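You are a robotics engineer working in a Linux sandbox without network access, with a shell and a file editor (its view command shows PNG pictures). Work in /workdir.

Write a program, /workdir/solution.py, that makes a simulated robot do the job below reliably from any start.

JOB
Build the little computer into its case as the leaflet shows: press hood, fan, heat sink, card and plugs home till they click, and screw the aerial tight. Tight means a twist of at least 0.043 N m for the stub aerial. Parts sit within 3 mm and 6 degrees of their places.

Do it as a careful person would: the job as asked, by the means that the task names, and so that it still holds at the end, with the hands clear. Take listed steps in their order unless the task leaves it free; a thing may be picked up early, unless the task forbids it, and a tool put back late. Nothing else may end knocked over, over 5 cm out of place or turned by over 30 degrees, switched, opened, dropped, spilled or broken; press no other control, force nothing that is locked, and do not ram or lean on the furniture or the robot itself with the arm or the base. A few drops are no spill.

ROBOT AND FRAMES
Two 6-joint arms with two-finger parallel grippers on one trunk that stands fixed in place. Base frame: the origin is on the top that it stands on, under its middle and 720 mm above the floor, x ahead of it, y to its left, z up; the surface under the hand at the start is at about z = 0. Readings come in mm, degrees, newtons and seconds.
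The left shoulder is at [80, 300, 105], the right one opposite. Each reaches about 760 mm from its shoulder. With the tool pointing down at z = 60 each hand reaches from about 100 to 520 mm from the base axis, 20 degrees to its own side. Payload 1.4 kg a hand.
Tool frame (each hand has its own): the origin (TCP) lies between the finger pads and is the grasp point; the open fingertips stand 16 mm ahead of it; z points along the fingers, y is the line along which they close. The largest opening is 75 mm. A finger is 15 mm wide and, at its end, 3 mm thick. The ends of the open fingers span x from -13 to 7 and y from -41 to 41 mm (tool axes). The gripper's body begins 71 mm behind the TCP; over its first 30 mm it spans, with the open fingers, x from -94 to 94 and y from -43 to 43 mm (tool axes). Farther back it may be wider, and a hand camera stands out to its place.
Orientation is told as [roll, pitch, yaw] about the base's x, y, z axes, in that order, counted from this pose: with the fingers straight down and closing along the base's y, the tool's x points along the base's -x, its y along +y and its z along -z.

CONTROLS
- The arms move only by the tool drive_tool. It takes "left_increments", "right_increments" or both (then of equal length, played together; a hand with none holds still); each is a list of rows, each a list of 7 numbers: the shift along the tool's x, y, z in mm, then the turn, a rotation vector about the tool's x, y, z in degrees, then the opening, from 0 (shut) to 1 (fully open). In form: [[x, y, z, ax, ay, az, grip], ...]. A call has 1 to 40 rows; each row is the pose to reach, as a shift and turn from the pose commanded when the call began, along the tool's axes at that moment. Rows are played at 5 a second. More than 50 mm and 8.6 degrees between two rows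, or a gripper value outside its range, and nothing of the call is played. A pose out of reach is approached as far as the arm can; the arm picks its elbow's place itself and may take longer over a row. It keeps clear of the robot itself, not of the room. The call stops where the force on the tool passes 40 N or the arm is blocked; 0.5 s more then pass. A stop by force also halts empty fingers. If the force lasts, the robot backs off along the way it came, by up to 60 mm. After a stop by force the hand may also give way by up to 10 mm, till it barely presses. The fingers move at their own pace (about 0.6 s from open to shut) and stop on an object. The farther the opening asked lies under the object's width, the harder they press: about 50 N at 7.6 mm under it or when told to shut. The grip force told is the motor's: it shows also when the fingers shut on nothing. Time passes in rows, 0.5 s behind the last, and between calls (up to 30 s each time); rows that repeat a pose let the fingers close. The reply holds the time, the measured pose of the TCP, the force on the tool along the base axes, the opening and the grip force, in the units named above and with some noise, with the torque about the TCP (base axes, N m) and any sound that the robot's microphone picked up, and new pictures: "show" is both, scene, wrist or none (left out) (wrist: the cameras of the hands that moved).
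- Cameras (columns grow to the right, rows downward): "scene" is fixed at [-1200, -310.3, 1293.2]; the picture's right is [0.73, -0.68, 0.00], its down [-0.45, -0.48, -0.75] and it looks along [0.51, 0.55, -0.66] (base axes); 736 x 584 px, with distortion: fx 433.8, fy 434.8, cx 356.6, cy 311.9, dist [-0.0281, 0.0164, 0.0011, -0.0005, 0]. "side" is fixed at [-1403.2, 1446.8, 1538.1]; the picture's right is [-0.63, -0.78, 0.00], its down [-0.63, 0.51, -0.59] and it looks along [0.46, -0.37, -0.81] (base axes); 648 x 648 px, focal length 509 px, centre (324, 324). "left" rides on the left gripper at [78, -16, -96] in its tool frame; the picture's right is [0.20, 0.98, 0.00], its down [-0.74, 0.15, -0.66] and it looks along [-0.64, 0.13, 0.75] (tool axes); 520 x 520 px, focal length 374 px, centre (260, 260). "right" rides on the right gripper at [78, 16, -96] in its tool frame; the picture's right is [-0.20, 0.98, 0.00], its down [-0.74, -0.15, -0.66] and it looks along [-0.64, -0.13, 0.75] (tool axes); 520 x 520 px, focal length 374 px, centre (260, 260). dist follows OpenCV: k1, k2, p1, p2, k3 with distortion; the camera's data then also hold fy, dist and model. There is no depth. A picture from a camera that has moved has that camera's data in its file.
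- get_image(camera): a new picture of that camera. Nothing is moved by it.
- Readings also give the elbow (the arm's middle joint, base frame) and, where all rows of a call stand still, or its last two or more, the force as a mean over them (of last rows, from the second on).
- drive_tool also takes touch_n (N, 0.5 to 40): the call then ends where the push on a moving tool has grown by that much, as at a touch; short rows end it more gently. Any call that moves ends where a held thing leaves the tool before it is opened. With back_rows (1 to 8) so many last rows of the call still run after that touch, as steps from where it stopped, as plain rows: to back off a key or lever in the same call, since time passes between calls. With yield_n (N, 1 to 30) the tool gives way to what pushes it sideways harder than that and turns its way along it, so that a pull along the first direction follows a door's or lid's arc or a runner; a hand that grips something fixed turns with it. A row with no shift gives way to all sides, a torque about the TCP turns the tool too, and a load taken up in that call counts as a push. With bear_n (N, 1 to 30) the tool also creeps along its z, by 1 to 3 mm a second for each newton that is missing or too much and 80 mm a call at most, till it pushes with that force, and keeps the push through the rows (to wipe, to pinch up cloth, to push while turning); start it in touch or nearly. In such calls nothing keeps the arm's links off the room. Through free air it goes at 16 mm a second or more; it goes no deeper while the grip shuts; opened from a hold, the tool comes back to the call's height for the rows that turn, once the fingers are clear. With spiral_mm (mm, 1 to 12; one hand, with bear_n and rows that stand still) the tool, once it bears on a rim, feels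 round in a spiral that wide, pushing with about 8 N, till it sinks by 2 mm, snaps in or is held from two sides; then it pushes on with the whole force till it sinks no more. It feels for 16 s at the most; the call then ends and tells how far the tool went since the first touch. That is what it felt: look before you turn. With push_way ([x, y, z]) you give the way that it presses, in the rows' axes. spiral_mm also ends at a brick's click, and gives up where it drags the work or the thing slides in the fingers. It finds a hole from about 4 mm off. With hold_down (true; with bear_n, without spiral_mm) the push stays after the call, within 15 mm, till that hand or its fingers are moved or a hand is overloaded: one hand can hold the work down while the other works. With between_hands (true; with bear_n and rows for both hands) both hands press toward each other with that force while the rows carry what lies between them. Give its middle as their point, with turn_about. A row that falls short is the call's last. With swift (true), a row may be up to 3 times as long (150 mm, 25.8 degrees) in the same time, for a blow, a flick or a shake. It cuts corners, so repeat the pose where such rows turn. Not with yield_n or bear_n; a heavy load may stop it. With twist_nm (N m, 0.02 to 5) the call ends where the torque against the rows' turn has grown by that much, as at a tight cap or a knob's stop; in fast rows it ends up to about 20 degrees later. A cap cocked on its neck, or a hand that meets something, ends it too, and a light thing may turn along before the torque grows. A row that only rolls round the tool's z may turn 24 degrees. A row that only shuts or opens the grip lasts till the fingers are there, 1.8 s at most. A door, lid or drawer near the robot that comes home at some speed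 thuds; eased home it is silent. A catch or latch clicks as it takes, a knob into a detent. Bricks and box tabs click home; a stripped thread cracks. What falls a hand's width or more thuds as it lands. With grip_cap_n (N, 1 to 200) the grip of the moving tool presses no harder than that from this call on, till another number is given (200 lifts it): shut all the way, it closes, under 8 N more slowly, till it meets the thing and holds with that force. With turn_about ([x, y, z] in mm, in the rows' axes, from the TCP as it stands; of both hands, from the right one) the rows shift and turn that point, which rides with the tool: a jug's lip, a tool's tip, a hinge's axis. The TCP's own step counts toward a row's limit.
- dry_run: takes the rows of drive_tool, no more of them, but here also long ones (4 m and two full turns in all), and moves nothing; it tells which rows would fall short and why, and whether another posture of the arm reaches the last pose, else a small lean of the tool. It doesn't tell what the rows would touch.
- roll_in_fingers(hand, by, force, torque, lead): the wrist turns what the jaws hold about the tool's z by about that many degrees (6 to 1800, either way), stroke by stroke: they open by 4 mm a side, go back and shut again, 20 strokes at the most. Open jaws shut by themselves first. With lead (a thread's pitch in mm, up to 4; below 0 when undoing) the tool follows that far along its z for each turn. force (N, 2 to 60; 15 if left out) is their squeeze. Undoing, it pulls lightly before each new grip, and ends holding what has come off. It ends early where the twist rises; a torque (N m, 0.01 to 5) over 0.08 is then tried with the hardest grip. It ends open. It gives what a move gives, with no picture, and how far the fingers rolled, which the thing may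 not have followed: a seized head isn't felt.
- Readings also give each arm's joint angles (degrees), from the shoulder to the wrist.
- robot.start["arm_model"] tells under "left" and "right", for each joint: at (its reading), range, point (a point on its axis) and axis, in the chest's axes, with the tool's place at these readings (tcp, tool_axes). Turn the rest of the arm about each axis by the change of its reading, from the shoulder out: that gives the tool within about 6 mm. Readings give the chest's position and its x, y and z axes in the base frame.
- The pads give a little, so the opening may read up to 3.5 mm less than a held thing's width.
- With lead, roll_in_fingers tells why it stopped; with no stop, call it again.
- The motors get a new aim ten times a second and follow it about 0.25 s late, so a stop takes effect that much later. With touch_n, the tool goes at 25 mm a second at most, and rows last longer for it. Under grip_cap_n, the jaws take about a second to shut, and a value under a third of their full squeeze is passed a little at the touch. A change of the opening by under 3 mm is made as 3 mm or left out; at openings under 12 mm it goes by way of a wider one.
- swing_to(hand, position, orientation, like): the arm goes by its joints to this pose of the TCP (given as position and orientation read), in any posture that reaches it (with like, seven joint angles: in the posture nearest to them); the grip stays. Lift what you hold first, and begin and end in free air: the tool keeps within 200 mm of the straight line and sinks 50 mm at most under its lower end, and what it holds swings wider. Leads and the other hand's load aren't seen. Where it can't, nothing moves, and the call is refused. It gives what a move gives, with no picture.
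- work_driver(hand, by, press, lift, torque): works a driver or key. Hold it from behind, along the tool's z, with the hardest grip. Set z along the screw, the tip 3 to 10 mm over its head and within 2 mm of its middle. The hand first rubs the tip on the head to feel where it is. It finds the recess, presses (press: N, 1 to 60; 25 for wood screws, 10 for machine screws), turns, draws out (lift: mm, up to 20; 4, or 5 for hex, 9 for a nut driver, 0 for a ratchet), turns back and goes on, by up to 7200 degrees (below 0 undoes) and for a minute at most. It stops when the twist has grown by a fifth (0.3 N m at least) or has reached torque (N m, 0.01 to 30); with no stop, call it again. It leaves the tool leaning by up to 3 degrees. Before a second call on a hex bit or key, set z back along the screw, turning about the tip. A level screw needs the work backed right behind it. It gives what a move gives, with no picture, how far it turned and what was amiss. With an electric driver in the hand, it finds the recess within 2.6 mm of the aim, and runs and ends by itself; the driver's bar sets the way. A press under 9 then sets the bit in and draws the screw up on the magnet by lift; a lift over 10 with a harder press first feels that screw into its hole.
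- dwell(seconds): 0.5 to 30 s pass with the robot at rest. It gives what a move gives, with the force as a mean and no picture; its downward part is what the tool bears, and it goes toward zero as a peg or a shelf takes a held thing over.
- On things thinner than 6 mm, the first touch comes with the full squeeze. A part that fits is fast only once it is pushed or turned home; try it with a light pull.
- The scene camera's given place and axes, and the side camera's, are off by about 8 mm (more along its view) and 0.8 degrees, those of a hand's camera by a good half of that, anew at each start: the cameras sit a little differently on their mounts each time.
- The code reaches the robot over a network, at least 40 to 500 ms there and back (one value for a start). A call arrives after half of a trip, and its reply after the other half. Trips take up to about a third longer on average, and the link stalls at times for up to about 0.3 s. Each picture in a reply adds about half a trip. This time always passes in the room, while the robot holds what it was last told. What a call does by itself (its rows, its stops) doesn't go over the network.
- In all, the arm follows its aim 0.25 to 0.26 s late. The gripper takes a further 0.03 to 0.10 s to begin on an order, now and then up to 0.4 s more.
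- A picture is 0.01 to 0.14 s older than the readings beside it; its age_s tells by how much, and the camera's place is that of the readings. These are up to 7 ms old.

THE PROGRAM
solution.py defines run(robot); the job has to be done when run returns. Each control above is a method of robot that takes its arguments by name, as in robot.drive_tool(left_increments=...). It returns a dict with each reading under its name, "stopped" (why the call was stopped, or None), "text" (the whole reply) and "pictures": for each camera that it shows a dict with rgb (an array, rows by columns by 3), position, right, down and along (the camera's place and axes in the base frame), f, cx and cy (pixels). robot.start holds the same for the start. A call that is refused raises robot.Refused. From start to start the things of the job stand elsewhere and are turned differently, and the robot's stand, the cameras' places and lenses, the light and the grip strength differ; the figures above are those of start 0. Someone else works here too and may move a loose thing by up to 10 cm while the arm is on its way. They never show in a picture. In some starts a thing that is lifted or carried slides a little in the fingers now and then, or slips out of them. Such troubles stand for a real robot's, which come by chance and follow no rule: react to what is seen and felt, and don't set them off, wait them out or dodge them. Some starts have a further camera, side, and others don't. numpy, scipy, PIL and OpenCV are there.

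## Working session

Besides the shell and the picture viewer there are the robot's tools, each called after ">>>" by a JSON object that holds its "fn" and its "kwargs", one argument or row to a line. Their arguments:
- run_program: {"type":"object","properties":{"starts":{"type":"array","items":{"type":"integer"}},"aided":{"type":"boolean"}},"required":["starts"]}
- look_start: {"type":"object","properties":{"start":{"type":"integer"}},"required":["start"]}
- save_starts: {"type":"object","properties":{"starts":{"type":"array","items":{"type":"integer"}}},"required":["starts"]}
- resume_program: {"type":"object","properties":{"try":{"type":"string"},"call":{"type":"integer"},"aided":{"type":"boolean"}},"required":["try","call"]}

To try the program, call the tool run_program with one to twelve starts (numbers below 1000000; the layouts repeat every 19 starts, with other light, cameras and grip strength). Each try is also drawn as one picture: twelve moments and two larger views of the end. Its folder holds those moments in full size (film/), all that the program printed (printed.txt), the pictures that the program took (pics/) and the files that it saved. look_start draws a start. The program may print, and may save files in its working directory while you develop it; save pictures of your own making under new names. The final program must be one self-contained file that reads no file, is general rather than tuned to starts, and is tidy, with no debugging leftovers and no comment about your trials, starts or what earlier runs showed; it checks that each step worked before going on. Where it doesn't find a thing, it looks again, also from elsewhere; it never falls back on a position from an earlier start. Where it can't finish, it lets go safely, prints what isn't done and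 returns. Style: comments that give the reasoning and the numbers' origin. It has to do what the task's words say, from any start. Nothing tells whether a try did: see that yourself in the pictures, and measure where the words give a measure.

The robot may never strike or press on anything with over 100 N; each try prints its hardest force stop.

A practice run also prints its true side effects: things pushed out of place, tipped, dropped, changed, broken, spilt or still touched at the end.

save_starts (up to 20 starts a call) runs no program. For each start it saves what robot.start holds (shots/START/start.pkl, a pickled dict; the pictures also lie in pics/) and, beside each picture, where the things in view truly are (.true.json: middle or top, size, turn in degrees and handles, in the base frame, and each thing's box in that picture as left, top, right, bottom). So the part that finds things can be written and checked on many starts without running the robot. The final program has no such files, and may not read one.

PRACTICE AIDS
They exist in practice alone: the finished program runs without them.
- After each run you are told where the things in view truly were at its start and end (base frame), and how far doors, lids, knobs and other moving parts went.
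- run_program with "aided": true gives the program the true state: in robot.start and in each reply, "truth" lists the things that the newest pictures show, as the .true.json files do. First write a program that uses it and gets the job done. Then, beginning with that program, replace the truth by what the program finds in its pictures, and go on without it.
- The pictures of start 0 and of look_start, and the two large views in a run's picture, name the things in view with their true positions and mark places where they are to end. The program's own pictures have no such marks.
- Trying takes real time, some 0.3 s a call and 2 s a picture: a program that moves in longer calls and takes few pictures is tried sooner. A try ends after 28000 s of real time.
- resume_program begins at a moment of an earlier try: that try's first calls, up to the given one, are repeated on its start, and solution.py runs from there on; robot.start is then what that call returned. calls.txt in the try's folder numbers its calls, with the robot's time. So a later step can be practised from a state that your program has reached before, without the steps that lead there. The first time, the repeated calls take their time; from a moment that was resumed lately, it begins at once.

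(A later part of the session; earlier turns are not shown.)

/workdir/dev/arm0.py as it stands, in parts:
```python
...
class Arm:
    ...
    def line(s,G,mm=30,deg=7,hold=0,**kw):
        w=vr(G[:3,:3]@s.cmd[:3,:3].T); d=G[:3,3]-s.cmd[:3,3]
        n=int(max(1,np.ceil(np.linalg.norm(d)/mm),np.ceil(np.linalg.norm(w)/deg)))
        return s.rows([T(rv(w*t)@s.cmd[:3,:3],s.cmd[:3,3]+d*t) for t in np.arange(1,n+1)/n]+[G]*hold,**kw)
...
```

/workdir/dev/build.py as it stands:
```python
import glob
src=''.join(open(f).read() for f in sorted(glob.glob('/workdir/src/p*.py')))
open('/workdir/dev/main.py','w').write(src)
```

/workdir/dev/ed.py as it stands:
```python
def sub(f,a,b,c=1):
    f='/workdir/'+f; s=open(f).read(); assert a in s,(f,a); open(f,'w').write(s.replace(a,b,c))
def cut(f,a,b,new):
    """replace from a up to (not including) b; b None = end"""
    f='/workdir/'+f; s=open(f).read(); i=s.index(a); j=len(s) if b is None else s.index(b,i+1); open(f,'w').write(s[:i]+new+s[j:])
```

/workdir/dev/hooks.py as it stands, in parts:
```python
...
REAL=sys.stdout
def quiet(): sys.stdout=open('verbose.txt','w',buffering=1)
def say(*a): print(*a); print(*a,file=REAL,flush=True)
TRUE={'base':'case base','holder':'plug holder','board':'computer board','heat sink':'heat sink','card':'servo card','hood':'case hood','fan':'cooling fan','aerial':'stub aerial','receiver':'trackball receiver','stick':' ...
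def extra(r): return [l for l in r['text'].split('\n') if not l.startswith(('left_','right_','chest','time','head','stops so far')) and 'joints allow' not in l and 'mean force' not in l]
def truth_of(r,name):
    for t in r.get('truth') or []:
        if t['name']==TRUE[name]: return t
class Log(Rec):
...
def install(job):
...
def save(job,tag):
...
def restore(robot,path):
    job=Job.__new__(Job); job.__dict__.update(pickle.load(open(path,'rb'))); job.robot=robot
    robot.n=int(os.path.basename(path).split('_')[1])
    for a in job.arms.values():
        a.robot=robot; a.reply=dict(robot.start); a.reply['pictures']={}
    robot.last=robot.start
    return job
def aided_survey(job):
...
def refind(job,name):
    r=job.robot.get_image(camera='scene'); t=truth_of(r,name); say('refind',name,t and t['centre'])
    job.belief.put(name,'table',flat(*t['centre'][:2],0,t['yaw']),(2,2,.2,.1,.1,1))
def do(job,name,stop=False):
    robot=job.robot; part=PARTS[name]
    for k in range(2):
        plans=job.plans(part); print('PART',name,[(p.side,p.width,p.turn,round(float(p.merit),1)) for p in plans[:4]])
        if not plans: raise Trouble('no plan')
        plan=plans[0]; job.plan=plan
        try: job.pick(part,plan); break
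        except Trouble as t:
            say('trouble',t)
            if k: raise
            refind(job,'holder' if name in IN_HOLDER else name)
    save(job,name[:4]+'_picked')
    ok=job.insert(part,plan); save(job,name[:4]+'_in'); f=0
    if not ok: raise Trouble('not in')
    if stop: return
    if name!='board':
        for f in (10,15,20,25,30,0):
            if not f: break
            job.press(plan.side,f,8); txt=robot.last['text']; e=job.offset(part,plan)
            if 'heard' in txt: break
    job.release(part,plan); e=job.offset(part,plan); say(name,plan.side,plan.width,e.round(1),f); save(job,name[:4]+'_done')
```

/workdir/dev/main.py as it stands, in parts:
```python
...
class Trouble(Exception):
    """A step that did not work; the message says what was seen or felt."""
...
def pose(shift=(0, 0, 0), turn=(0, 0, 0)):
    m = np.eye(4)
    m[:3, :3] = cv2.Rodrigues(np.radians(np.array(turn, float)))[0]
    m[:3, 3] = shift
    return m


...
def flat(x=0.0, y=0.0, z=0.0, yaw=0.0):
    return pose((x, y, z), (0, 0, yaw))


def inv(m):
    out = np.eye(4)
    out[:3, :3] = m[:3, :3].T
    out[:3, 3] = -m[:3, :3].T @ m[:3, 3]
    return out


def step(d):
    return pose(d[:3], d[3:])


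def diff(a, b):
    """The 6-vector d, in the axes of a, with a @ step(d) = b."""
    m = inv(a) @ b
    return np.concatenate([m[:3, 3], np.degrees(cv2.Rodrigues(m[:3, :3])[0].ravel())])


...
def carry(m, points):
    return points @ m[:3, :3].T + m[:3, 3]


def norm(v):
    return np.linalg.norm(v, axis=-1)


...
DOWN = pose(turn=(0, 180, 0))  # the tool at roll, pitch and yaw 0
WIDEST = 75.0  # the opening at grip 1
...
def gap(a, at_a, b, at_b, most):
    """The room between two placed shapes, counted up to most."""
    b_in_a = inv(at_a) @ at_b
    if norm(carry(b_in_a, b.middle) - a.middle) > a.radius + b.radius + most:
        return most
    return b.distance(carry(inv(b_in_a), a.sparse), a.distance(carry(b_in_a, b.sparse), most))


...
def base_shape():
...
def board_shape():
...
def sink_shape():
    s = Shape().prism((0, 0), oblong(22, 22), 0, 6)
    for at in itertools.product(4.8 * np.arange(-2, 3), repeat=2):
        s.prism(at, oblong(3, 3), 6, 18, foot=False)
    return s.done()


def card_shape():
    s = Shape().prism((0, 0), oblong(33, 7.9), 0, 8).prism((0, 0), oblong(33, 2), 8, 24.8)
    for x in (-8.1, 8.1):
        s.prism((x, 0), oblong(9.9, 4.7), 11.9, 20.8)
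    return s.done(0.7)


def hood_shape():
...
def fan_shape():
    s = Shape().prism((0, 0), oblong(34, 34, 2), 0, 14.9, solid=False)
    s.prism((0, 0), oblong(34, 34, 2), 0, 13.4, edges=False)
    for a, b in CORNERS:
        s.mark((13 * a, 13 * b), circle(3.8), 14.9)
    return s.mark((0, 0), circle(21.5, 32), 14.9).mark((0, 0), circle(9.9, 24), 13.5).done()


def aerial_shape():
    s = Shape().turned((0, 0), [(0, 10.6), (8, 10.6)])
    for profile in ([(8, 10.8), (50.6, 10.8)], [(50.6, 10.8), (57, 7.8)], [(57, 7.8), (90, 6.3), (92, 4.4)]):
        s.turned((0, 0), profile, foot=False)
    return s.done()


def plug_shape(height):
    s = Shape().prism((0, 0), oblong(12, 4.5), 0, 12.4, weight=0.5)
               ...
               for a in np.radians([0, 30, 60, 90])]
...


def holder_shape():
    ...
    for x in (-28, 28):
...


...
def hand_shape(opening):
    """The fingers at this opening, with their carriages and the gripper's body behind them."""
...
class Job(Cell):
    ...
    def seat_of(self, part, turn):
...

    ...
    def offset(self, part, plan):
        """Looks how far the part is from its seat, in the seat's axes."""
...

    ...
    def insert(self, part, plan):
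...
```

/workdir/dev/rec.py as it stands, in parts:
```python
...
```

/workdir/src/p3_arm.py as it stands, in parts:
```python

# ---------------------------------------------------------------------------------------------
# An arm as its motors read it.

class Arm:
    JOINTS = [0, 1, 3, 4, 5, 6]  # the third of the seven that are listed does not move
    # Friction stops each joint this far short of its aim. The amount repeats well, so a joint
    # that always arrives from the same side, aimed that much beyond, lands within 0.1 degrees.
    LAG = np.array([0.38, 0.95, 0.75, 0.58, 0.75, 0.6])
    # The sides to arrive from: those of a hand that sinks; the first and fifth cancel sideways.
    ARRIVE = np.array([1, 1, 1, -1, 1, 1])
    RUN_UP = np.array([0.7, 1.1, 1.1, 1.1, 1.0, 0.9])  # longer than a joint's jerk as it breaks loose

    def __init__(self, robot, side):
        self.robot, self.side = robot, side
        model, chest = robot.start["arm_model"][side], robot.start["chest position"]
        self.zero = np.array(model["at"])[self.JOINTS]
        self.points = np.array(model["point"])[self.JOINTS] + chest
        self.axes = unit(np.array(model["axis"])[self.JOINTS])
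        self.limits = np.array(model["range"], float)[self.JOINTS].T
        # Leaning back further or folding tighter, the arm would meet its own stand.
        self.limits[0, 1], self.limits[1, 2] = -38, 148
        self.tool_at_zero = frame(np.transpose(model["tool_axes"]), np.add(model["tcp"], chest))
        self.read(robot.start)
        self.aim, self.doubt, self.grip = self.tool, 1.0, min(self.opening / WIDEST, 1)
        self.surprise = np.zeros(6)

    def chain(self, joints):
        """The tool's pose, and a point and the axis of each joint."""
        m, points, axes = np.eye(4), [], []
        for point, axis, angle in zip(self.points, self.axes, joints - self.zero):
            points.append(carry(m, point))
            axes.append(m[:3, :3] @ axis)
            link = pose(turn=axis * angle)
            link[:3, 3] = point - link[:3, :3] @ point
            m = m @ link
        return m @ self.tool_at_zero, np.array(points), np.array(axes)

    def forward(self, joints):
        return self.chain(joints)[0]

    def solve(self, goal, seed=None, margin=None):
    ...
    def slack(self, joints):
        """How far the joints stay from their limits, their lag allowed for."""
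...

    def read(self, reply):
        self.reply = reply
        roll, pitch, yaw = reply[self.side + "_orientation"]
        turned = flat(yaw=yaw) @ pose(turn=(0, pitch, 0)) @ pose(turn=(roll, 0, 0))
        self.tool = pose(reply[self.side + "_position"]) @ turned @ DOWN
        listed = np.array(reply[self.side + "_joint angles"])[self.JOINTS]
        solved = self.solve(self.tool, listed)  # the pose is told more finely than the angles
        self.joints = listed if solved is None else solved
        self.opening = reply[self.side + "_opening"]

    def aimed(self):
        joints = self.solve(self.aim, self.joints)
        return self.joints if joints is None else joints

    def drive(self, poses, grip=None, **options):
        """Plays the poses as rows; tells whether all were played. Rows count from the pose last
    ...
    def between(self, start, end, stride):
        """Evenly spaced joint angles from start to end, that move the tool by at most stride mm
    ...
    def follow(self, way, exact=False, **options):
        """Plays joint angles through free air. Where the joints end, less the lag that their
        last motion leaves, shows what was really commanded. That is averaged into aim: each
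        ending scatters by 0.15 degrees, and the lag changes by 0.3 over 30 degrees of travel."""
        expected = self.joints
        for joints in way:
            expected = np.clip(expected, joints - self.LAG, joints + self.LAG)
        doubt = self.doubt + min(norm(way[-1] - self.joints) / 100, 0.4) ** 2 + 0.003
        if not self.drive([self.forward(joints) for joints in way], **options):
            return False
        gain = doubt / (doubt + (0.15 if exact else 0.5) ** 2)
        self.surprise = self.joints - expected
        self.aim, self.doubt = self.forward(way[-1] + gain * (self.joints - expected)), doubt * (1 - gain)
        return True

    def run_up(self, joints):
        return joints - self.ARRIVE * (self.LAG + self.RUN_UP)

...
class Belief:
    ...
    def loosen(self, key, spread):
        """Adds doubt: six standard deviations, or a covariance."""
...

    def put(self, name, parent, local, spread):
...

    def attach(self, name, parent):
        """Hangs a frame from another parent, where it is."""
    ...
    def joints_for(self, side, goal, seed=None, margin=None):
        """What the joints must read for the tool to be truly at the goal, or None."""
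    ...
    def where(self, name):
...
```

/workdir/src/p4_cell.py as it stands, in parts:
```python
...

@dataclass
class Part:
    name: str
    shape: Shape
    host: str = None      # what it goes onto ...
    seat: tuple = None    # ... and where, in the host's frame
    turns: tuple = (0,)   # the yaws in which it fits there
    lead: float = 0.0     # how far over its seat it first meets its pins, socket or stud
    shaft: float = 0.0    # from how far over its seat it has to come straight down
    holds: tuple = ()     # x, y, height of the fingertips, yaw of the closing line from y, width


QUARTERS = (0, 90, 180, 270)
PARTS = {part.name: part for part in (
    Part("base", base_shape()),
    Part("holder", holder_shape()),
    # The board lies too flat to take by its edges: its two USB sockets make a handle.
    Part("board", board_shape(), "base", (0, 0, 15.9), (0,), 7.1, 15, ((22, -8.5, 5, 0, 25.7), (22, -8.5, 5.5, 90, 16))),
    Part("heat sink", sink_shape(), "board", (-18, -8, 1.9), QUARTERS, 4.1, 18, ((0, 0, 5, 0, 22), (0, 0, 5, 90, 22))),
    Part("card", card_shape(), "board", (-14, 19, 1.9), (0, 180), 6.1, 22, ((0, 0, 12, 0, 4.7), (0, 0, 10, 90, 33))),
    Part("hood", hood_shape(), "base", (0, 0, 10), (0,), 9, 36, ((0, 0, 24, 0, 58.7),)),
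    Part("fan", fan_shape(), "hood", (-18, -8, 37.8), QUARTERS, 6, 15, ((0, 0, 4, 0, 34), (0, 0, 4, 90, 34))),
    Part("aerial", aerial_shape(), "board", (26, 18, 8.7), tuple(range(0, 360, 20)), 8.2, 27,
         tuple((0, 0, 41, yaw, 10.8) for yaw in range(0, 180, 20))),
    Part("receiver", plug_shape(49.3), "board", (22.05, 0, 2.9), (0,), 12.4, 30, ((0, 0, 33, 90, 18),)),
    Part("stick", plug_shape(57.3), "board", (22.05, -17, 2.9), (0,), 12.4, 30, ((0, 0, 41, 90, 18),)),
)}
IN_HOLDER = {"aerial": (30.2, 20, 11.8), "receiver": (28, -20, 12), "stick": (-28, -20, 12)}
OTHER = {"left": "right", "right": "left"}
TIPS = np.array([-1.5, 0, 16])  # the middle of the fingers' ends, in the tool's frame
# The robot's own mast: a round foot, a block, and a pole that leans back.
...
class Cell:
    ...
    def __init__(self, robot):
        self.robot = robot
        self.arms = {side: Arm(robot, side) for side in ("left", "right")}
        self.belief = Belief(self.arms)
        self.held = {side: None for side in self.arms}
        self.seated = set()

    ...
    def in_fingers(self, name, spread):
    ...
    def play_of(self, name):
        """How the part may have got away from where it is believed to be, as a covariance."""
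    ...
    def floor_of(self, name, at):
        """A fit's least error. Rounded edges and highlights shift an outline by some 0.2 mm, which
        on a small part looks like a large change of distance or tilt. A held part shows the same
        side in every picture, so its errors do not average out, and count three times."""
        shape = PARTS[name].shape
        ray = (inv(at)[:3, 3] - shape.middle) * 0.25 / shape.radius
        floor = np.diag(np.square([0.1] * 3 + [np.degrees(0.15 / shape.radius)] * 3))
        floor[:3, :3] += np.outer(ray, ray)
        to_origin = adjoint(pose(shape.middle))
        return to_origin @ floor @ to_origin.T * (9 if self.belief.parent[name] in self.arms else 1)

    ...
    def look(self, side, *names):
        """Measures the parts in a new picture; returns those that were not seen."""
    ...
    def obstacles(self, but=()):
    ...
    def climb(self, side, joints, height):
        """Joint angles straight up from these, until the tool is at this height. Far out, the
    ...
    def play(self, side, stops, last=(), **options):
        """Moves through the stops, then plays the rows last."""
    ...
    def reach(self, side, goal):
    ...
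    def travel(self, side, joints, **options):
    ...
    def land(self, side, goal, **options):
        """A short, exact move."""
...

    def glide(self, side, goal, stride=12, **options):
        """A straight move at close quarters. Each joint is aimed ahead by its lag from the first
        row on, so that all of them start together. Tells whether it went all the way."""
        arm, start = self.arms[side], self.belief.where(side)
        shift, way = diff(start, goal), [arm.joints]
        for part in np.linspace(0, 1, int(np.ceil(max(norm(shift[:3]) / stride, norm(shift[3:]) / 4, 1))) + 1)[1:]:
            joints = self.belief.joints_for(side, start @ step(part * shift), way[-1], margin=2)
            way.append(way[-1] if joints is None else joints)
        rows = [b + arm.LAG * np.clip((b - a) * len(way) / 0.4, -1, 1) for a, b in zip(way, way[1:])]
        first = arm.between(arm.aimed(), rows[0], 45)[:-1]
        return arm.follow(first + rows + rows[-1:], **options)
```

View /tmp/a.png

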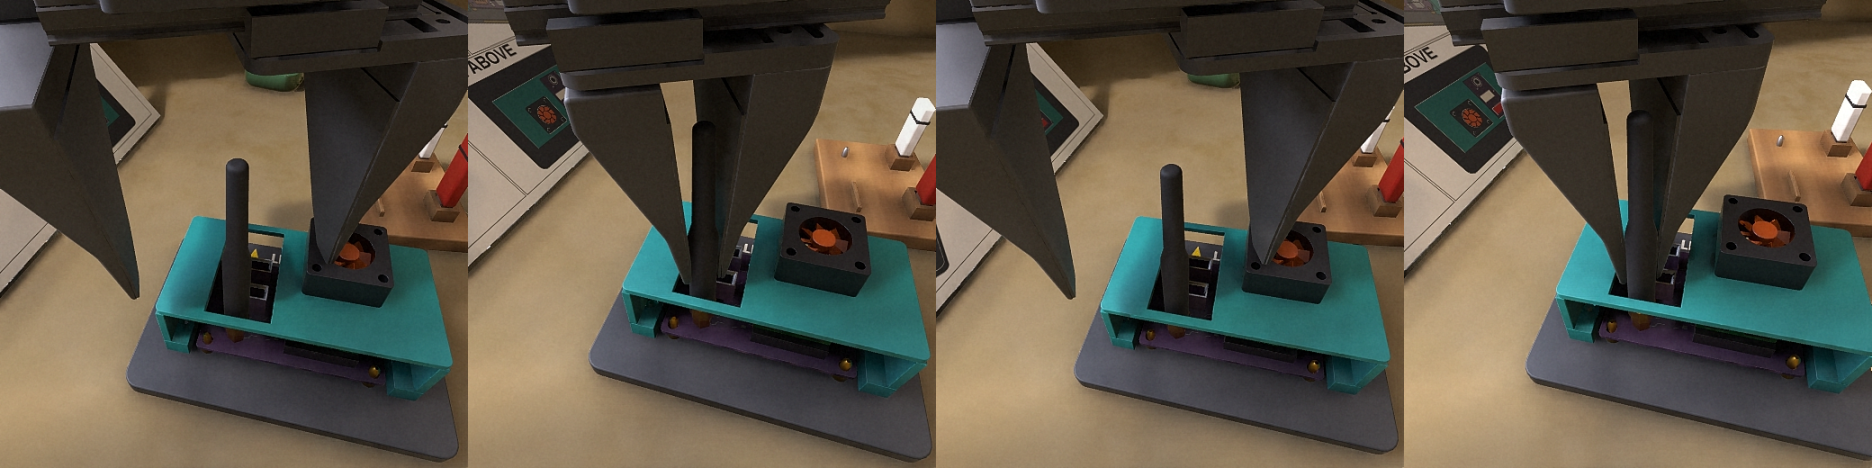

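```bash
cd /workdir/dev; python - <<'EOF'
from ed import *
f='src/p3_arm.py'
sub(f,'''
    def __init__(self, robot, side):''','''    JERK = 0.3  # a joint that breaks loose jumps about this far: smaller moves are left out
    STIFFNESS = np.array([1.4, 1.4, 1.4, 0.175, 0.175, 0.175])  # N m a degree, from lag and force readings

    def __init__(self, robot, side):''')
sub(f,'''    def run_up(self, joints):''','''    def leading(self, way):
        """Rows for a way that starts where the joints are. Each joint is aimed ahead by its lag from
        the first row on, so that all of them start together."""
        moves = np.diff(way, axis=0)
        ahead = self.LAG * np.clip(3 * moves / (np.abs(moves).mean(0) + 1e-9), -1, 1)
        return np.where(np.abs(moves).sum(0) > self.JERK, way[1:] + ahead, way[0])

    def load(self, joints, point, force):
        """How far beyond these angles to aim, for the joints' springs to press straight down with
        this force at a point of the tool. (An aim that only lies deeper would tilt the soft wrist.)"""
        tool, points, axes = self.chain(joints)
        return -force * np.cross(axes, carry(tool, point) - points)[:, 2] / 1000 / self.STIFFNESS

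    def run_up(self, joints):''')
f='src/p4_cell.py'
cut(f,'    def glide(',None,'''    def rows_through(self, side, poses):
        arm = self.arms[side]
        way = [arm.joints]
        for goal in poses:
            joints = self.belief.joints_for(side, goal, way[-1], margin=2)
            way.append(way[-1] if joints is None else joints)
        return list(arm.leading(np.array(way)))

    def line_to(self, side, goal, stride):
        start = self.belief.where(side)
        shift = diff(start, goal)
        count = int(np.ceil(max(norm(shift[:3]) / stride, norm(shift[3:]) / 4, 1)))
        return self.rows_through(side, [start @ step(shift * (i + 1) / count) for i in range(count)])

    def glide(self, side, goal, stride=8, **options):
        """A straight move at close quarters."""
        rows = self.line_to(side, goal, stride)
        self.play(side, rows[:1], rows[1:] + rows[-1:], **options)

    def bear(self, side, rows, **options):
        """Plays rows in touch with something, where the joints' lag tells nothing of the aim."""
        arm = self.arms[side]
        way = [q for a, b in zip([arm.aimed()] + rows, rows) for q in arm.between(a, b, 45)]
        return arm.drive([arm.forward(joints) for joints in way], **options)
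''')
EOF
python build.py; cd ..; cat > solution.py <<'EOF'
import sys,glob; sys.path.insert(0,'/workdir/dev')
from hooks import *
def run(robot):
    quiet(); robot=Log(robot); job=restore(robot,glob.glob('/workdir/runs/011_start2/state*aeri_in.pkl')[0]); install(job); B=job.belief
    part=PARTS['aerial']; plan=job.plan; side=plan.side; arm=job.arms[side]
    B.attach('aerial','board'); job.held[side]=None
    arm.drive([arm.aim]*2,grip=22/75); job.glide(side,flat(z=12)@B.where(side),show='wrist'); job.offset(part,plan)
    def tool(yaw,z=44): return job.seat_of(part,0)@flat(0,0,z,yaw)@DOWN@pose(-TIPS)
    ok=[y for y in range(-180,180,10) if arm.slack(B.joints_for(side,tool(y)))>3]
    now=np.degrees(np.arctan2(*((inv(job.seat_of(part,0))@B.where(side))[[0,1],1]*(-1,1)))); say('ok',ok,'now',now,arm.joints)
    def arc(a,b): 
        n=int(np.ceil(abs(b-a)/7)); return job.rows_through(side,[tool(a+(b-a)*(i+1)/n) for i in range(n)])
    def tr(tag):
        r=arm.reply; e=diff(tool(at),B.where(side)); t=truth_of(robot.get_image(camera='scene'),'aerial'); tb=truth_of(robot.last,'base')
        say(tag,r['time_s'],'err',e.round(1),'F',r[side+'_ft_force'],'M',r[side+'_wrist_torque'],'g',r[side+'_opening'],r[side+'_finger_force'],'lag6',(arm.aimed()-arm.joints)[5].round(2),t and (t['centre'][2],t['yaw']),tb and tb['yaw'],r['stopped'],extra(r))
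    sgn=np.sign(B.joints_for(side,tool(now+5),arm.joints)[5]-arm.joints[5]); mid=now-sgn*arm.joints[5]
    hi,lo=mid+75,mid-75; at=now
    for k in range(9):
        rows=arc(at,hi); at=hi; job.play(side,rows[:1],rows[1:]+rows[-1:],show='wrist'); B.loosen('aerial',(.2,.2,.7,.5,.5,1)); print(job.offset(part,plan))
        if k<2: tr('back')
        arm.drive([arm.aim]*2,grip=0,grip_cap_n=15)
        rows=arc(hi,lo); at=lo; rows=[q+arm.load(q,TIPS,3) for q in rows]
        job.bear(side,rows); tr(f'stroke {k}')
        job.bear(side,[arm.joints]); arm.drive([arm.aim]*2,grip=22/75)
    save(job,'screwed')
EOF
```

```text
(no output)
```

>>> {"fn": "resume_program", "kwargs": {
  "try": "011_start2",
  "call": 102,
  "aided": true
}}

```text
start 2: the program ran to its end; ended at 385 s after 58 calls; force stops 0; side effects: none; picture: runs/013_start2/film.png
truly, at the start (base frame, mm): case base middle [305.0, 17.0, 12.0], turned -1.0 degrees; computer board middle [170.0, 184.0, 9.0], turned -71.0 degrees; heat sink middle [117.0, 58.0, 9.0], turned -34.0 degrees; servo card middle [350.0, -176.0, 13.0], turned 155.0 degrees; case hood middle [450.0, 308.0, 22.0], turned 88.0 degrees; cooling fan middle [216.0, -222.0, 8.0], turned -62.0 degrees; stub aerial middle [255.0, -139.0, 58.0], turned -85.0 degrees; trackball receiver middle [215.0, -141.0, 37.0], turned -85.0 degrees; memory stick middle [210.0, -85.0, 41.0], turned -85.0 degrees; trackball ball middle [347.0, -312.0, 25.0], turned -2.0 degrees; small dish middle [347.0, -312.0, 11.0], turned -104.0 degrees; small dish middle [232.0, 395.0, 11.0], turned -90.0 degrees; wrist rest middle [307.0, 480.0, 12.0], turned 0.0 degrees; plug holder middle [233.0, -111.0, 11.0], turned -85.0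 degrees; key cap middle [347.0, 570.0, 8.0], turned -90.0 degrees; leaflet middle [589.0, 7.0, 118.0], turned -96.0 degrees
truly, at the end (base frame, mm): case base middle [305.0, 17.0, 12.0], turned -1.0 degrees; computer board middle [304.0, 16.0, 25.0], turned -1.0 degrees; case hood middle [305.0, 17.0, 32.0], turned -1.0 degrees; cooling fan middle [286.0, 9.0, 56.0], turned -1.0 degrees; stub aerial middle [331.0, 34.0, 71.0], turned -84.0 degrees; trackball receiver middle [215.0, -141.0, 37.0], turned -85.0 degrees; memory stick middle [210.0, -86.0, 41.0], turned -85.0 degrees; small dish middle [232.0, 395.0, 11.0], turned -90.0 degrees; plug holder middle [233.0, -112.0, 11.0], turned -85.0 degrees; wrist rest middle [307.0, 480.0, 12.0], turned 0.0 degrees; leaflet middle [589.0, 7.0, 118.0], turned -96.0 degrees; key switch middle [287.0, 585.0, 11.0], turned -90.0 degrees; key cap middle [347.0, 570.0, 8.0], turned -90.0 degrees; switch board middle [222.0, 595.0, 7.0], turned -90.0 degrees; key cap middle [347.0, 635.0, 8.0], turned -90.0 degrees; trackball ball middle [347.0, -312.0, 25.0], turned -2.0 degrees
ok [-60, -50, -40, -30, -20, -10, 0, 10, 20, 30, 40, 50, 60, 70, 80, 90, 100, 110, 120, 130, 140, 150, 160, 170] now 158.1464392257093 [ 58.51  32.26  72.82  71.76  90.45 -94.53]
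back 256.0 err [ 0.1  0.1 -0.1 -0.   1.3 -0.6] F [-4.2, -6.0, -2.4] M [0.04, -0.04, 0.04] g 21.7 0.0 lag6 0.7 (74.0, -84.0) -1.0 None []
stroke 0 263.6 err [-3.6 -1.  -0.   0.2 -0.7 -1.8] F [4.6, 4.5, 5.0] M [-0.03, 0.0, 0.07] g 9.8 26.0 lag6 2.47 (73.0, 126.0) -1.0 None []
back 271.1 err [ 3.4  0.9  6.5 -1.   0.9  1. ] F [5.2, 6.3, 2.2] M [-0.01, 0.02, -0.07] g 21.7 0.0 lag6 -0.85 (73.0, 126.0) -1.0 None []
stroke 1 278.5 err [-1.6 -1.8  7.   0.9 -0.3 -2.1] F [4.8, 5.8, 2.7] M [0.03, 0.13, 0.08] g 10.1 24.5 lag6 2.59 (73.0, -22.0) -1.0 None []
stroke 2 293.6 err [-3.6 -2.   3.2  0.3 -0.6 -2.1] F [5.8, 4.6, 4.3] M [0.03, 0.02, 0.04] g 9.8 21.9 lag6 2.87 (73.0, -170.0) -1.0 None []
stroke 3 308.8 err [-4.  -2.2  2.3  0.2 -0.8 -2.1] F [6.1, 5.2, 4.2] M [-0.02, 0.02, 0.07] g 9.8 25.8 lag6 2.87 (72.0, 42.0) -1.0 None []
stroke 4 323.7 err [-3.7 -2.1  2.4  0.2 -0.9 -2.2] F [5.8, 5.7, 4.8] M [-0.02, 0.03, 0.08] g 9.8 25.2 lag6 2.92 (72.0, -107.0) -1.0 None []
stroke 5 338.6 err [-3.4 -1.7  1.4  0.1 -0.7 -2.3] F [5.7, 4.4, 5.4] M [-0.08, 0.06, 0.06] g 9.8 24.1 lag6 2.96 (72.0, 105.0) -1.0 None []
stroke 6 353.7 err [-3.4 -2.1  2.5  0.1 -0.7 -2.1] F [5.2, 6.0, 4.3] M [-0.05, 0.02, 0.06] g 9.8 24.6 lag6 2.8 (71.0, -43.0) -1.0 None []
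stroke 7 368.6 err [-4.6 -2.1  2.3 -0.1 -1.1 -3. ] F [5.4, 5.6, 4.4] M [-0.08, 0.02, 0.19] g 9.8 26.1 lag6 3.73 (71.0, -85.0) -1.0 None []
stroke 8 383.3 err [-4.1 -2.2  1.6  0.1 -1.2 -3.1] F [5.3, 4.3, 4.4] M [-0.03, 0.05, 0.18] g 9.8 24.1 lag6 3.68 (71.0, -85.0) -1.0 None []
```

```bash
cd /workdir
ls runs/013_start2/state*; cat > solution.py <<'EOF'
import sys,glob; sys.path.insert(0,'/workdir/dev')
from hooks import *
def run(robot):
    quiet(); robot=Log(robot); job=restore(robot,glob.glob('/workdir/runs/013_start2/state*screwed.pkl')[0]); install(job); B=job.belief
    part=PARTS['aerial']; plan=job.plan; side=plan.side; arm=job.arms[side]
    def tool(yaw,z=44): return job.seat_of(part,0)@flat(0,0,z,yaw)@DOWN@pose(-TIPS)
    now=np.degrees(np.arctan2(*((inv(job.seat_of(part,0))@B.where(side))[[0,1],1]*(-1,1))))
    def arc(a,b): 
        n=int(np.ceil(abs(b-a)/7)); return job.rows_through(side,[tool(a+(b-a)*(i+1)/n) for i in range(n)])
    def tr(tag):
        r=arm.reply; e=diff(tool(at),B.where(side)); t=truth_of(robot.get_image(camera='scene'),'aerial'); tb=truth_of(robot.last,'base')
        say(tag,r['time_s'],'err',e.round(1),'F',r[side+'_ft_force'],'M',r[side+'_wrist_torque'],'g',r[side+'_opening'],r[side+'_finger_force'],t and (t['centre'][2],t['yaw']),tb and tb['yaw'],r['stopped'],extra(r))
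    hi,lo=now+70,now; at=now
    for cap in (0,6,8,10,12,20,25,32,40,60):
        rows=arc(at,hi); at=hi; job.play(side,rows[:1],rows[1:]+rows[-1:]*3)
        if cap: arm.drive([arm.aim]*2,grip=0,grip_cap_n=cap)
        rows=arc(hi,lo); at=lo; rows=[q+arm.load(q,TIPS,3*(cap>0)) for q in rows]
        job.bear(side,rows); tr(f'cap {cap}')
        job.bear(side,[arm.joints]); arm.drive([arm.aim]*2,grip=22/75)
EOF
```

```text
runs/013_start2/state_160_screwed.pkl
```

>>> {"fn": "resume_program", "kwargs": {
  "try": "013_start2",
  "call": 160,
  "aided": true
}}

```text
start 2: the program ran to its end; ended at 484 s after 59 calls; force stops 0; side effects: none; picture: runs/014_start2/film.png
truly, at the start (base frame, mm): case base middle [305.0, 17.0, 12.0], turned -1.0 degrees; computer board middle [170.0, 184.0, 9.0], turned -71.0 degrees; heat sink middle [117.0, 58.0, 9.0], turned -34.0 degrees; servo card middle [350.0, -176.0, 13.0], turned 155.0 degrees; case hood middle [450.0, 308.0, 22.0], turned 88.0 degrees; cooling fan middle [216.0, -222.0, 8.0], turned -62.0 degrees; stub aerial middle [255.0, -139.0, 58.0], turned -85.0 degrees; trackball receiver middle [215.0, -141.0, 37.0], turned -85.0 degrees; memory stick middle [210.0, -85.0, 41.0], turned -85.0 degrees; trackball ball middle [347.0, -312.0, 25.0], turned -2.0 degrees; small dish middle [347.0, -312.0, 11.0], turned -104.0 degrees; small dish middle [232.0, 395.0, 11.0], turned -90.0 degrees; wrist rest middle [307.0, 480.0, 12.0], turned 0.0 degrees; plug holder middle [233.0, -111.0, 11.0], turned -85.0 degrees; key cap middle [347.0, 570.0, 8.0], turned -90.0 degrees; leaflet middle [589.0, 7.0, 118.0], turned -96.0 degrees
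truly, at the end (base frame, mm): case base middle [305.0, 17.0, 12.0], turned -1.0 degrees; computer board middle [304.0, 17.0, 25.0], turned -2.0 degrees; heat sink middle [286.0, 9.0, 27.0], turned -1.0 degrees; case hood middle [305.0, 17.0, 32.0], turned -1.0 degrees; cooling fan middle [286.0, 9.0, 56.0], turned -1.0 degrees; stub aerial middle [331.0, 34.0, 71.0], turned -85.0 degrees; trackball receiver middle [215.0, -141.0, 37.0], turned -85.0 degrees; memory stick middle [210.0, -86.0, 41.0], turned -85.0 degrees; small dish middle [232.0, 395.0, 11.0], turned -90.0 degrees; plug holder middle [233.0, -112.0, 11.0], turned -85.0 degrees; wrist rest middle [307.0, 480.0, 12.0], turned 0.0 degrees; leaflet middle [589.0, 7.0, 118.0], turned -96.0 degrees; key switch middle [287.0, 585.0, 11.0], turned -90.0 degrees; key cap middle [347.0, 570.0, 8.0], turned -90.0 degrees; switch board middle [222.0, 595.0, 7.0], turned -90.0 degrees; key cap middle [347.0, 635.0, 8.0], turned -90.0 degrees
cap 0 391.5 err [ 0.1 -2.   3.7  0.7  0.3 -1.4] F [5.9, 6.3, 1.6] M [-0.07, 0.06, 0.03] g 21.7 0.0 (71.0, -84.0) -1.0 None []
cap 6 401.9 err [-2.6 -1.9  2.   0.3 -0.3 -2.2] F [5.1, 5.4, 6.4] M [0.01, -0.05, 0.05] g 10.8 8.5 (71.0, -84.0) -1.0 None []
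cap 8 412.0 err [-2.7 -2.3  2.3  0.4 -0.3 -2.3] F [5.0, 4.1, 5.8] M [0.02, -0.01, 0.07] g 10.5 10.6 (71.0, -85.0) -1.0 None []
cap 10 422.2 err [-3.8 -2.   1.5  0.1 -0.7 -2.4] F [5.3, 5.7, 6.5] M [-0.04, 0.03, 0.16] g 9.8 23.0 (71.0, -84.0) -1.0 None []
cap 12 432.4 err [-3.9 -2.2  2.4  0.3 -0.9 -2.5] F [4.2, 5.6, 6.2] M [0.0, -0.02, 0.2] g 9.8 23.3 (71.0, -85.0) -1.0 None []
cap 20 442.3 err [-3.5 -2.2  1.6  0.3 -0.7 -2.5] F [4.9, 4.7, 5.8] M [-0.02, 0.02, 0.2] g 9.8 24.7 (71.0, -84.0) -1.0 None []
cap 25 452.2 err [-3.5 -2.1  0.9  0.2 -0.8 -2.7] F [4.2, 4.2, 6.4] M [-0.06, 0.04, 0.17] g 9.8 28.4 (71.0, -84.0) -1.0 None []
cap 32 461.9 err [-4.  -2.2  2.   0.4 -0.5 -2.9] F [5.7, 4.8, 6.0] M [-0.04, 0.04, 0.23] g 9.8 30.9 (71.0, -85.0) -1.0 None []
cap 40 471.8 err [-4.7 -2.4  1.9  0.3 -0.5 -3. ] F [6.1, 5.4, 5.7] M [-0.05, 0.02, 0.21] g 9.8 38.5 (71.0, -85.0) -1.0 None []
cap 60 481.3 err [-4.6 -2.4  1.1  0.2 -1.  -3.4] F [5.9, 5.3, 6.7] M [-0.05, 0.06, 0.33] g 9.8 52.1 (71.0, -85.0) -1.0 None []
```

```bash
cd /workdir
cd dev; python - <<'EOF'
from ed import *
f='src/p4_cell.py'
cut(f,'@dataclass\nclass Part','IN_HOLDER','''@dataclass
class Part:
    name: str
    shape: Shape
    host: str = None      # what it goes onto ...
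    seat: tuple = None    # ... and where, in the host's frame
    turns: tuple = (0,)   # the yaws in which it fits there
    lead: float = 0.0     # how far over its seat it first meets its pins, socket or stud
    hover: float = 0.0    # how far over its seat it is lined up: clear of these and of its neighbours
    play: float = 0.7     # how well it is lined up: about half of what its chamfers catch
    holds: tuple = ()     # x, y, height of the fingertips, yaw of the closing line from y, width


HALVES, QUARTERS, ROUND = (0, 180), (0, 90, 180, 270), tuple(range(0, 360, 30))
PARTS = {part.name: part for part in (
    Part("base", base_shape()),
    Part("holder", holder_shape()),
    # The board lies too flat to take by its edges: its two USB sockets make a handle.
    Part("board", board_shape(), "base", (0, 0, 15.9), (0,), 7.1, 11, 0.8, ((22, -8.5, 5, 0, 25.7), (22, -8.5, 5.5, 90, 16))),
    Part("heat sink", sink_shape(), "board", (-18, -8, 1.9), QUARTERS, 4.1, 8, 0.55, ((0, 0, 5, 0, 22), (0, 0, 5, 90, 22))),
    Part("card", card_shape(), "board", (-14, 19, 1.9), HALVES, 6.1, 10, 0.6, ((0, 0, 12, 0, 4.7), (0, 0, 10, 90, 33))),
    Part("hood", hood_shape(), "base", (0, 0, 10), (0,), 9, 14, 0.9, ((0, 0, 24, 0, 58.7),)),
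    Part("fan", fan_shape(), "hood", (-18, -8, 37.8), QUARTERS, 6, 10, 0.6, ((0, 0, 4, 0, 34), (0, 0, 4, 90, 34))),
    # The aerial passes the window's rim by 2 mm only: it is lined up over the roof.
    Part("aerial", aerial_shape(), "board", (26, 18, 8.7), ROUND, 8.2, 27, 0.6,
         tuple((0, 0, 41, yaw, 10.8) for yaw in ROUND[:6])),
    Part("receiver", plug_shape(49.3), "board", (22.05, 0, 2.9), HALVES, 12.4, 19, 0.6, ((0, 0, 35, 90, 18), (0, 0, 35, 0, 8.5))),
    Part("stick", plug_shape(57.3), "board", (22.05, -17, 2.9), HALVES, 12.4, 19, 0.6, ((0, 0, 43, 90, 18), (0, 0, 43, 0, 8.5))),
)}
''')
sub(f,'''        floor[:3, :3] += np.outer(ray, ray)
''','''        floor[:3, :3] += np.outer(ray, ray)
        floor[5, 5] += 1e4 * (PARTS[name].turns == ROUND)  # nothing shows a round part's yaw
''')
sub(f,'rows[1:] + rows[-1:], **options)','rows[1:] + rows[-1:] * 2, **options)')
f='src/p3_arm.py'
sub(f,'''        gain = doubt / (doubt + (0.15 if exact else 0.5) ** 2)
''','''        gain = 0 if self.push() > 6 else doubt / (doubt + (0.15 if exact else 0.5) ** 2)
''')
sub(f,'''    def aimed(self):''','''    def push(self):
        """The upward force on the tool; friction alone shows as up to 4 N."""
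        return self.reply[self.side + "_ft_force"][2]

    def aimed(self):''')
sub(f,'''        self.reply = reply
''','''        self.reply = reply
        self.clicks += any(line.startswith("heard") and ("snap" in line or "click" in line) for line in reply["text"].splitlines())
''')
sub(f,'''        self.read(robot.start)
''','''        self.clicks = 0
        self.read(robot.start)
''')
open('/workdir/src/p6_job.py','w').write('''

# ---------------------------------------------------------------------------------------------
# The job.

@dataclass
class Plan:
    side: str
    grasp: np.ndarray  # the tool in the part's frame
    width: float
    merit: float
    turn: float = 0.0  # the part's yaw on its host


class Job(Cell):
    PARKED = np.array([-15, -10, 104, 80, 90, 0])
    SPARE = 14  # how much wider than a part the fingers open to take it

    def seat_of(self, part, turn):
        return self.belief.where(part.host) @ flat(*part.seat, turn)

    def top_of(self, name):
        return carry(self.belief.where(name), PARTS[name].shape.sparse)[:, 2].max()

    def grasps(self, part):
        for (x, y, z, yaw, width), flip, lean in itertools.product(part.holds, HALVES, (0, 10, -10, 20, -20, 30, -30)):
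            # A leaning finger's end dips by half its width times the sine.
            tips = flat(x, y, z + 6.3 * abs(np.sin(np.radians(lean))), yaw + flip)
            yield tips @ DOWN @ pose(turn=(0, lean, 0)) @ pose(-TIPS), width, lean

    def ease(self, side, part, tool, width, rise):
        """How well the hand stands at this pose and rise over it: the least of its joints' slack
        (degrees) and of twice the room round its fingers (mm), up to 12."""
        arm, least = self.arms[side], 12.0
        for up in (0, rise):
            least = min(least, arm.slack(self.belief.joints_for(side, flat(z=up) @ tool)) - 1.5)
            if least < 0:
                return least
        hands = [hand_shape(min(round(width + spare), 75)) for spare in (0, 6)]
        return min(least, 2 * min(gap(hand, tool, other, at, 8) for other, at in self.obstacles([part.name]) for hand in hands) - 1)

    def plans(self, part):
        found = []
        for side in self.arms:
            for grasp, width, lean in self.grasps(part):
                at_pick = self.ease(side, part, self.belief.where(part.name) @ grasp, width, 20)
                for turn in part.turns if at_pick > 0 else ():
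                    at_seat = self.ease(side, part, self.seat_of(part, turn) @ grasp, width, part.hover + 8)
                    if at_seat > 0:
                        found.append(Plan(side, grasp, width, min(at_pick, 6) + at_seat - 0.4 * abs(lean), turn))
        return sorted(found, key=lambda plan: -plan.merit)

    def park(self, side):
        if np.abs(self.arms[side].joints - self.PARKED).max() > 5:
            self.travel(side, self.PARKED)

    def over(self, side, goal, height, **options):
        """Travels to a place over the goal, with the tool at about this height."""
        self.park(OTHER[side])
        self.travel(side, self.climb(side, self.reach(side, goal), height)[-1], show="wrist", **options)

    def hosts(self, name):
        """What the part stands on, from the table up."""
        parent = self.belief.parent[name]
        return self.hosts(parent) + [parent] if parent in PARTS else []

    def straddle(self, part, plan):
        """Brings the open fingers down on both sides of the part."""
        side, arm, belief = plan.side, self.arms[plan.side], self.belief
        goal = belief.where(part.name) @ plan.grasp
        # The fingers line up just over the part's top, where a landing's swing touches nothing.
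        rise = self.top_of(part.name) + 8 - carry(goal, TIPS)[2]
        self.over(side, goal, max(100, goal[2, 3] + rise + 15), grip=(plan.width + self.SPARE) / WIDEST)
        for _ in range(5):
            if part.name in self.look(side, *self.hosts(part.name), part.name):
                raise Trouble(f"the {part.name} is not where it was")
            goal = belief.where(part.name) @ plan.grasp
            error = diff(flat(z=rise) @ goal, belief.where(side))
            print("  hover", error.round(2), arm.surprise.round(2))
            if norm(error[:2]) < 1.6 and abs(error[2]) < 3 and norm(error[3:]) < 1.5:
                break
            self.land(side, flat(z=rise) @ goal, show="wrist")
        self.glide(side, goal, show="wrist")
        self.look(side, *self.hosts(part.name), part.name)
        print("  down", diff(belief.where(part.name) @ plan.grasp, belief.where(side)).round(2), arm.surprise.round(2), arm.reply[side + "_ft_force"])

    def pick(self, part, plan):
        side, arm, belief = plan.side, self.arms[plan.side], self.belief
        self.straddle(part, plan)
        arm.drive([arm.aim] * 2, grip=0, grip_cap_n=200, show="wrist")
        if not plan.width - 5 < arm.opening < plan.width + 2:
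            raise Trouble(f"the fingers shut to {arm.opening} mm on the {part.name}")
        belief.attach(part.name, side)
        belief.loosen(part.name, self.in_fingers(part.name, self.CLOSING))
        self.held[side] = part.name
        self.look(side, part.name)
        self.glide(side, flat(z=25) @ belief.where(side), show="wrist")
        self.look(side, part.name)
        print("  lifted", arm.opening, diff(inv(plan.grasp), belief.local[part.name]).round(2), arm.surprise.round(2))

    def offset(self, part, plan):
        """Looks how far the part is from its seat, in the seat's axes."""
        around = [name for name in ("base", "board", "hood") if name in self.seated and name != part.name]
        missing = self.look(plan.side, *around, part.name)
        arm = self.arms[plan.side]
        if self.held[plan.side] and arm.opening < plan.width - 4:
            raise Trouble(f"the {part.name} has slipped out")
        error = diff(self.seat_of(part, plan.turn), self.belief.where(part.name))
        print("  offset", part.name, error.round(2), missing, arm.surprise.round(2), arm.reply[plan.side + "_ft_force"], arm.reply["time_s"])
        return error

    def line_up(self, part, plan):
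        """Brings the held part to hang over its seat. Each landing scatters by about 0.6 mm, so
        it is repeated until one is good, with a little less asked each time."""
        for i in range(9):
            error = self.offset(part, plan)
            if norm(error[:2]) < part.play + 0.05 * i and abs(error[2] - part.hover) < 2.5 and norm(error[3:]) < 1 + 0.05 * i:
                return
            # The first landing at a new place may be 5 mm off, so it keeps higher.
            height = part.hover + 10 * (error[2] > part.hover + 16 or self.arms[plan.side].push() > 6)
            self.land(plan.side, flat(z=height) @ self.seat_of(part, plan.turn) @ inv(self.belief.local[part.name]), show="wrist")

    def touched(self, name):
        self.belief.loosen("base", (0.3, 0.3, 0.02, 0.02, 0.02, 0.2))
        self.belief.loosen(name, self.in_fingers(name, self.PRESSED))

    def lower(self, side, goal):
        """Sinks the held part to this pose at 20 mm a second, and lets it bear with about 4 N."""
        arm, local = self.arms[side], self.belief.local[self.held[side]]
        rows = self.line_to(side, flat(z=-1) @ goal @ inv(local), 4)
        load = arm.load(rows[-1], local[:3, 3], 3)
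        self.bear(side, rows + [rows[-1] + load] * 3, show="wrist")
        self.touched(self.held[side])

    def press(self, side, point):
        """Presses straight down at this point of the tool, harder and harder, until something clicks.
        Push fits need up to 24 N; the gears' give costs a tenth of what is asked."""
        arm, clicks, start = self.arms[side], self.arms[side].clicks, self.arms[side].joints
        for low, high in ((4, 20), (20, 27), (27, 34)):
            loads = [arm.load(start, point, force) for force in (*np.linspace(low, high, 5)[1:], high, high)]
            self.bear(side, [start + load + arm.LAG * np.clip(load, -1, 1) for load in loads], show="wrist")
            print("  press", high, arm.reply[side + "_ft_force"], (arm.joints - start).round(1))
            if arm.clicks > clicks or arm.reply["stopped"]:
                break
        self.relax(side)
        return arm.clicks > clicks

    def relax(self, side):
        """Takes the push off, or the hand would plunge when it lets go."""
        for _ in range(2):
            self.bear(side, [self.arms[side].joints] * 2, show="wrist")
            print("  relaxed", self.arms[side].reply[side + "_ft_force"])
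            if self.arms[side].push() < 6:
                break

    def release(self, side, parent, width):
        """Opens the fingers, and draws them up clear of the part."""
        arm, belief, name = self.arms[side], self.belief, self.held[side]
        belief.attach(name, parent)
        belief.loosen(name, self.play_of(name) / 16)
        self.held[side] = None
        arm.drive([arm.aim] * 2, grip=(width + 7) / WIDEST)
        self.withdraw(side, name)

    def withdraw(self, side, name):
        tool = self.belief.where(side)
        self.glide(side, flat(z=self.top_of(name) + 15 - carry(tool, TIPS)[2]) @ tool, show="wrist")

    def insert(self, part, plan):
        side, arm, belief = plan.side, self.arms[plan.side], self.belief
        goal = self.seat_of(part, plan.turn) @ inv(belief.local[part.name])
        self.over(side, goal, max(100, goal[2, 3] + part.hover + 20))
        clicks = arm.clicks
        for attempt in range(4):
            self.line_up(part, plan)
            self.lower(side, self.seat_of(part, plan.turn))
            error = self.offset(part, plan)
            if error[2] < max(part.lead - 2.5, 2) and norm(error[:2]) < 2:
                if part.name in ("board", "aerial"):
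                    self.relax(side)
                    return
                if arm.clicks > clicks:
                    self.relax(side)
                    return
                done = self.press(side, belief.local[part.name][:3, 3])
                self.touched(part.name)
                self.offset(part, plan)
                if done:
                    return
            print("RETRY", part.name)
            self.glide(side, flat(z=part.hover + 2 - error[2]) @ belief.where(side), show="wrist")
        raise Trouble(f"the {part.name} does not go in")

    def settle(self, part, plan):
        """Lets go of a part that is home, and looks that it stays there."""
        self.release(plan.side, part.host, plan.width)
        self.belief.put(part.name, part.host, flat(*part.seat, plan.turn) @ flat(z=3 * (part.name == "aerial")), (0.3, 0.3, 0.2, 0.3, 0.3, 0.4))
        error = self.offset(part, plan)
        self.seated.add(part.name)
        return error

    def round_aerial(self, yaw):
        part = PARTS["aerial"]
        return flat(0, 0, part.holds[0][2] + 2, yaw) @ DOWN @ pose(-TIPS)

    def stroke_room(self):
        """The hand, and the yaws from and to which it can best turn round the aerial: up to 160 degrees."""
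        part, options = PARTS["aerial"], []
        for side in self.arms:
            eases = [self.ease(side, part, self.belief.where("aerial") @ self.round_aerial(yaw), 16, 5) for yaw in range(0, 360, 20)] * 2
            for first, count in itertools.product(range(18), range(2, 9)):
                least = min(eases[first:first + count + 1])
                if least > 1:
                    options.append((count + least / 4, side, 20 * (first + count), 20 * first))
        if not options:
            raise Trouble("no hand can turn round the aerial")
        return max(options)[1:]

    def screw(self):
        """Turns the aerial down stroke by stroke. The fingers limit the twist: squeezing with
        about 24 N they slip on it at some 0.14 N m, three times what counts as tight."""
        part, belief = PARTS["aerial"], self.belief
        side, start, end = self.stroke_room()
        arm, yaws = self.arms[side], np.linspace(start, end, int(np.ceil((start - end) / 7)) + 1)
        self.straddle(part, Plan(side, self.round_aerial(start), 10.8, 0))
        twists, turned = [], 0
        while turned < 2400:
            poses = [belief.where("aerial") @ self.round_aerial(yaw) for yaw in yaws]
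            arm.drive([arm.aim] * 2, grip=0, grip_cap_n=20)
            gripped = arm.opening
            self.bear(side, [row + arm.load(row, TIPS, 3) for row in self.rows_through(side, poses[1:])])
            twists.append(arm.reply[side + "_wrist_torque"][2])
            turned += start - end
            self.bear(side, [arm.joints])
            arm.drive([arm.aim] * 2, grip=22 / WIDEST)
            print("  stroke", turned, twists[-1], gripped, arm.reply[side + "_ft_force"])
            if len(twists) > 4 and min(twists[-2:]) - np.median(twists[:3]) > 0.06:
                break
            rows = self.rows_through(side, poses[-2::-1])
            self.play(side, rows[:1], rows[1:] + rows[-1:] * 3, show="wrist")
            belief.loosen("aerial", (0.1, 0.1, 0.4, 0.3, 0.3, 0))
            self.look(side, "base", "hood", "aerial")
            print("  back", diff(poses[0], belief.where(side)).round(1), arm.surprise.round(2), belief.local["aerial"][:3, 3].round(1))
        self.withdraw(side, "aerial")
        return side, turned, twists
''')
sub('src/p4_cell.py','self.seated = set()','self.seated = {"base"}')
cut('dev/hooks.py','def do(job',None,'''def do(job,name,turn=None):
    robot=job.robot; part=PARTS[name]
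    for k in range(2):
        t0=time.process_time(); plans=job.plans(part); print('PART',name,[(p.side,p.width,p.turn,round(float(p.merit),1)) for p in plans[:4]],round(time.process_time()-t0,1))
        if not plans: say('no plan',name); return False
        plan=([p for p in plans if p.turn==turn and p.merit>3]+plans)[0]; job.plan=plan
        try: job.pick(part,plan); break
        except Trouble as t:
            say('trouble',t)
            if k: raise
            refind(job,'holder' if name in IN_HOLDER else name)
    save(job,name[:4]+'_picked')
    job.insert(part,plan)
    e=job.settle(part,plan); say(name,plan.side[0],plan.width,plan.turn,e[:3].round(1),end='; ') ; save(job,name[:4]+'_done')
    if name=='aerial': r=job.screw(); say('screw',r[0][0],r[1],end='; '); save(job,'screwed')
    return True
''')
sub('dev/hooks.py','def say(*a): print(*a); print(*a,file=REAL,flush=True)','def say(*a,**k): print(*a); print(*a,file=REAL,flush=True,**k)')
EOF
python build.py; cd ..; cat > solution.py <<'EOF'
import sys; sys.path.insert(0,'/workdir/dev')
from hooks import *
def run(robot):
    quiet(); robot=Log(robot); job=Job(robot); install(job); B=job.belief
    aided_survey(job); save(job,'survey')
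    try:
        for name in ('board','heat sink','card','hood','fan','aerial','receiver','stick'):
            if name=='fan' and 'hood' not in job.seated: continue
            if not do(job,name,180 if name=='stick' else 0 if name=='receiver' else None) and name=='board': return
    except Trouble as t: say('trouble',t)
EOF
```

```text
(no output)
```

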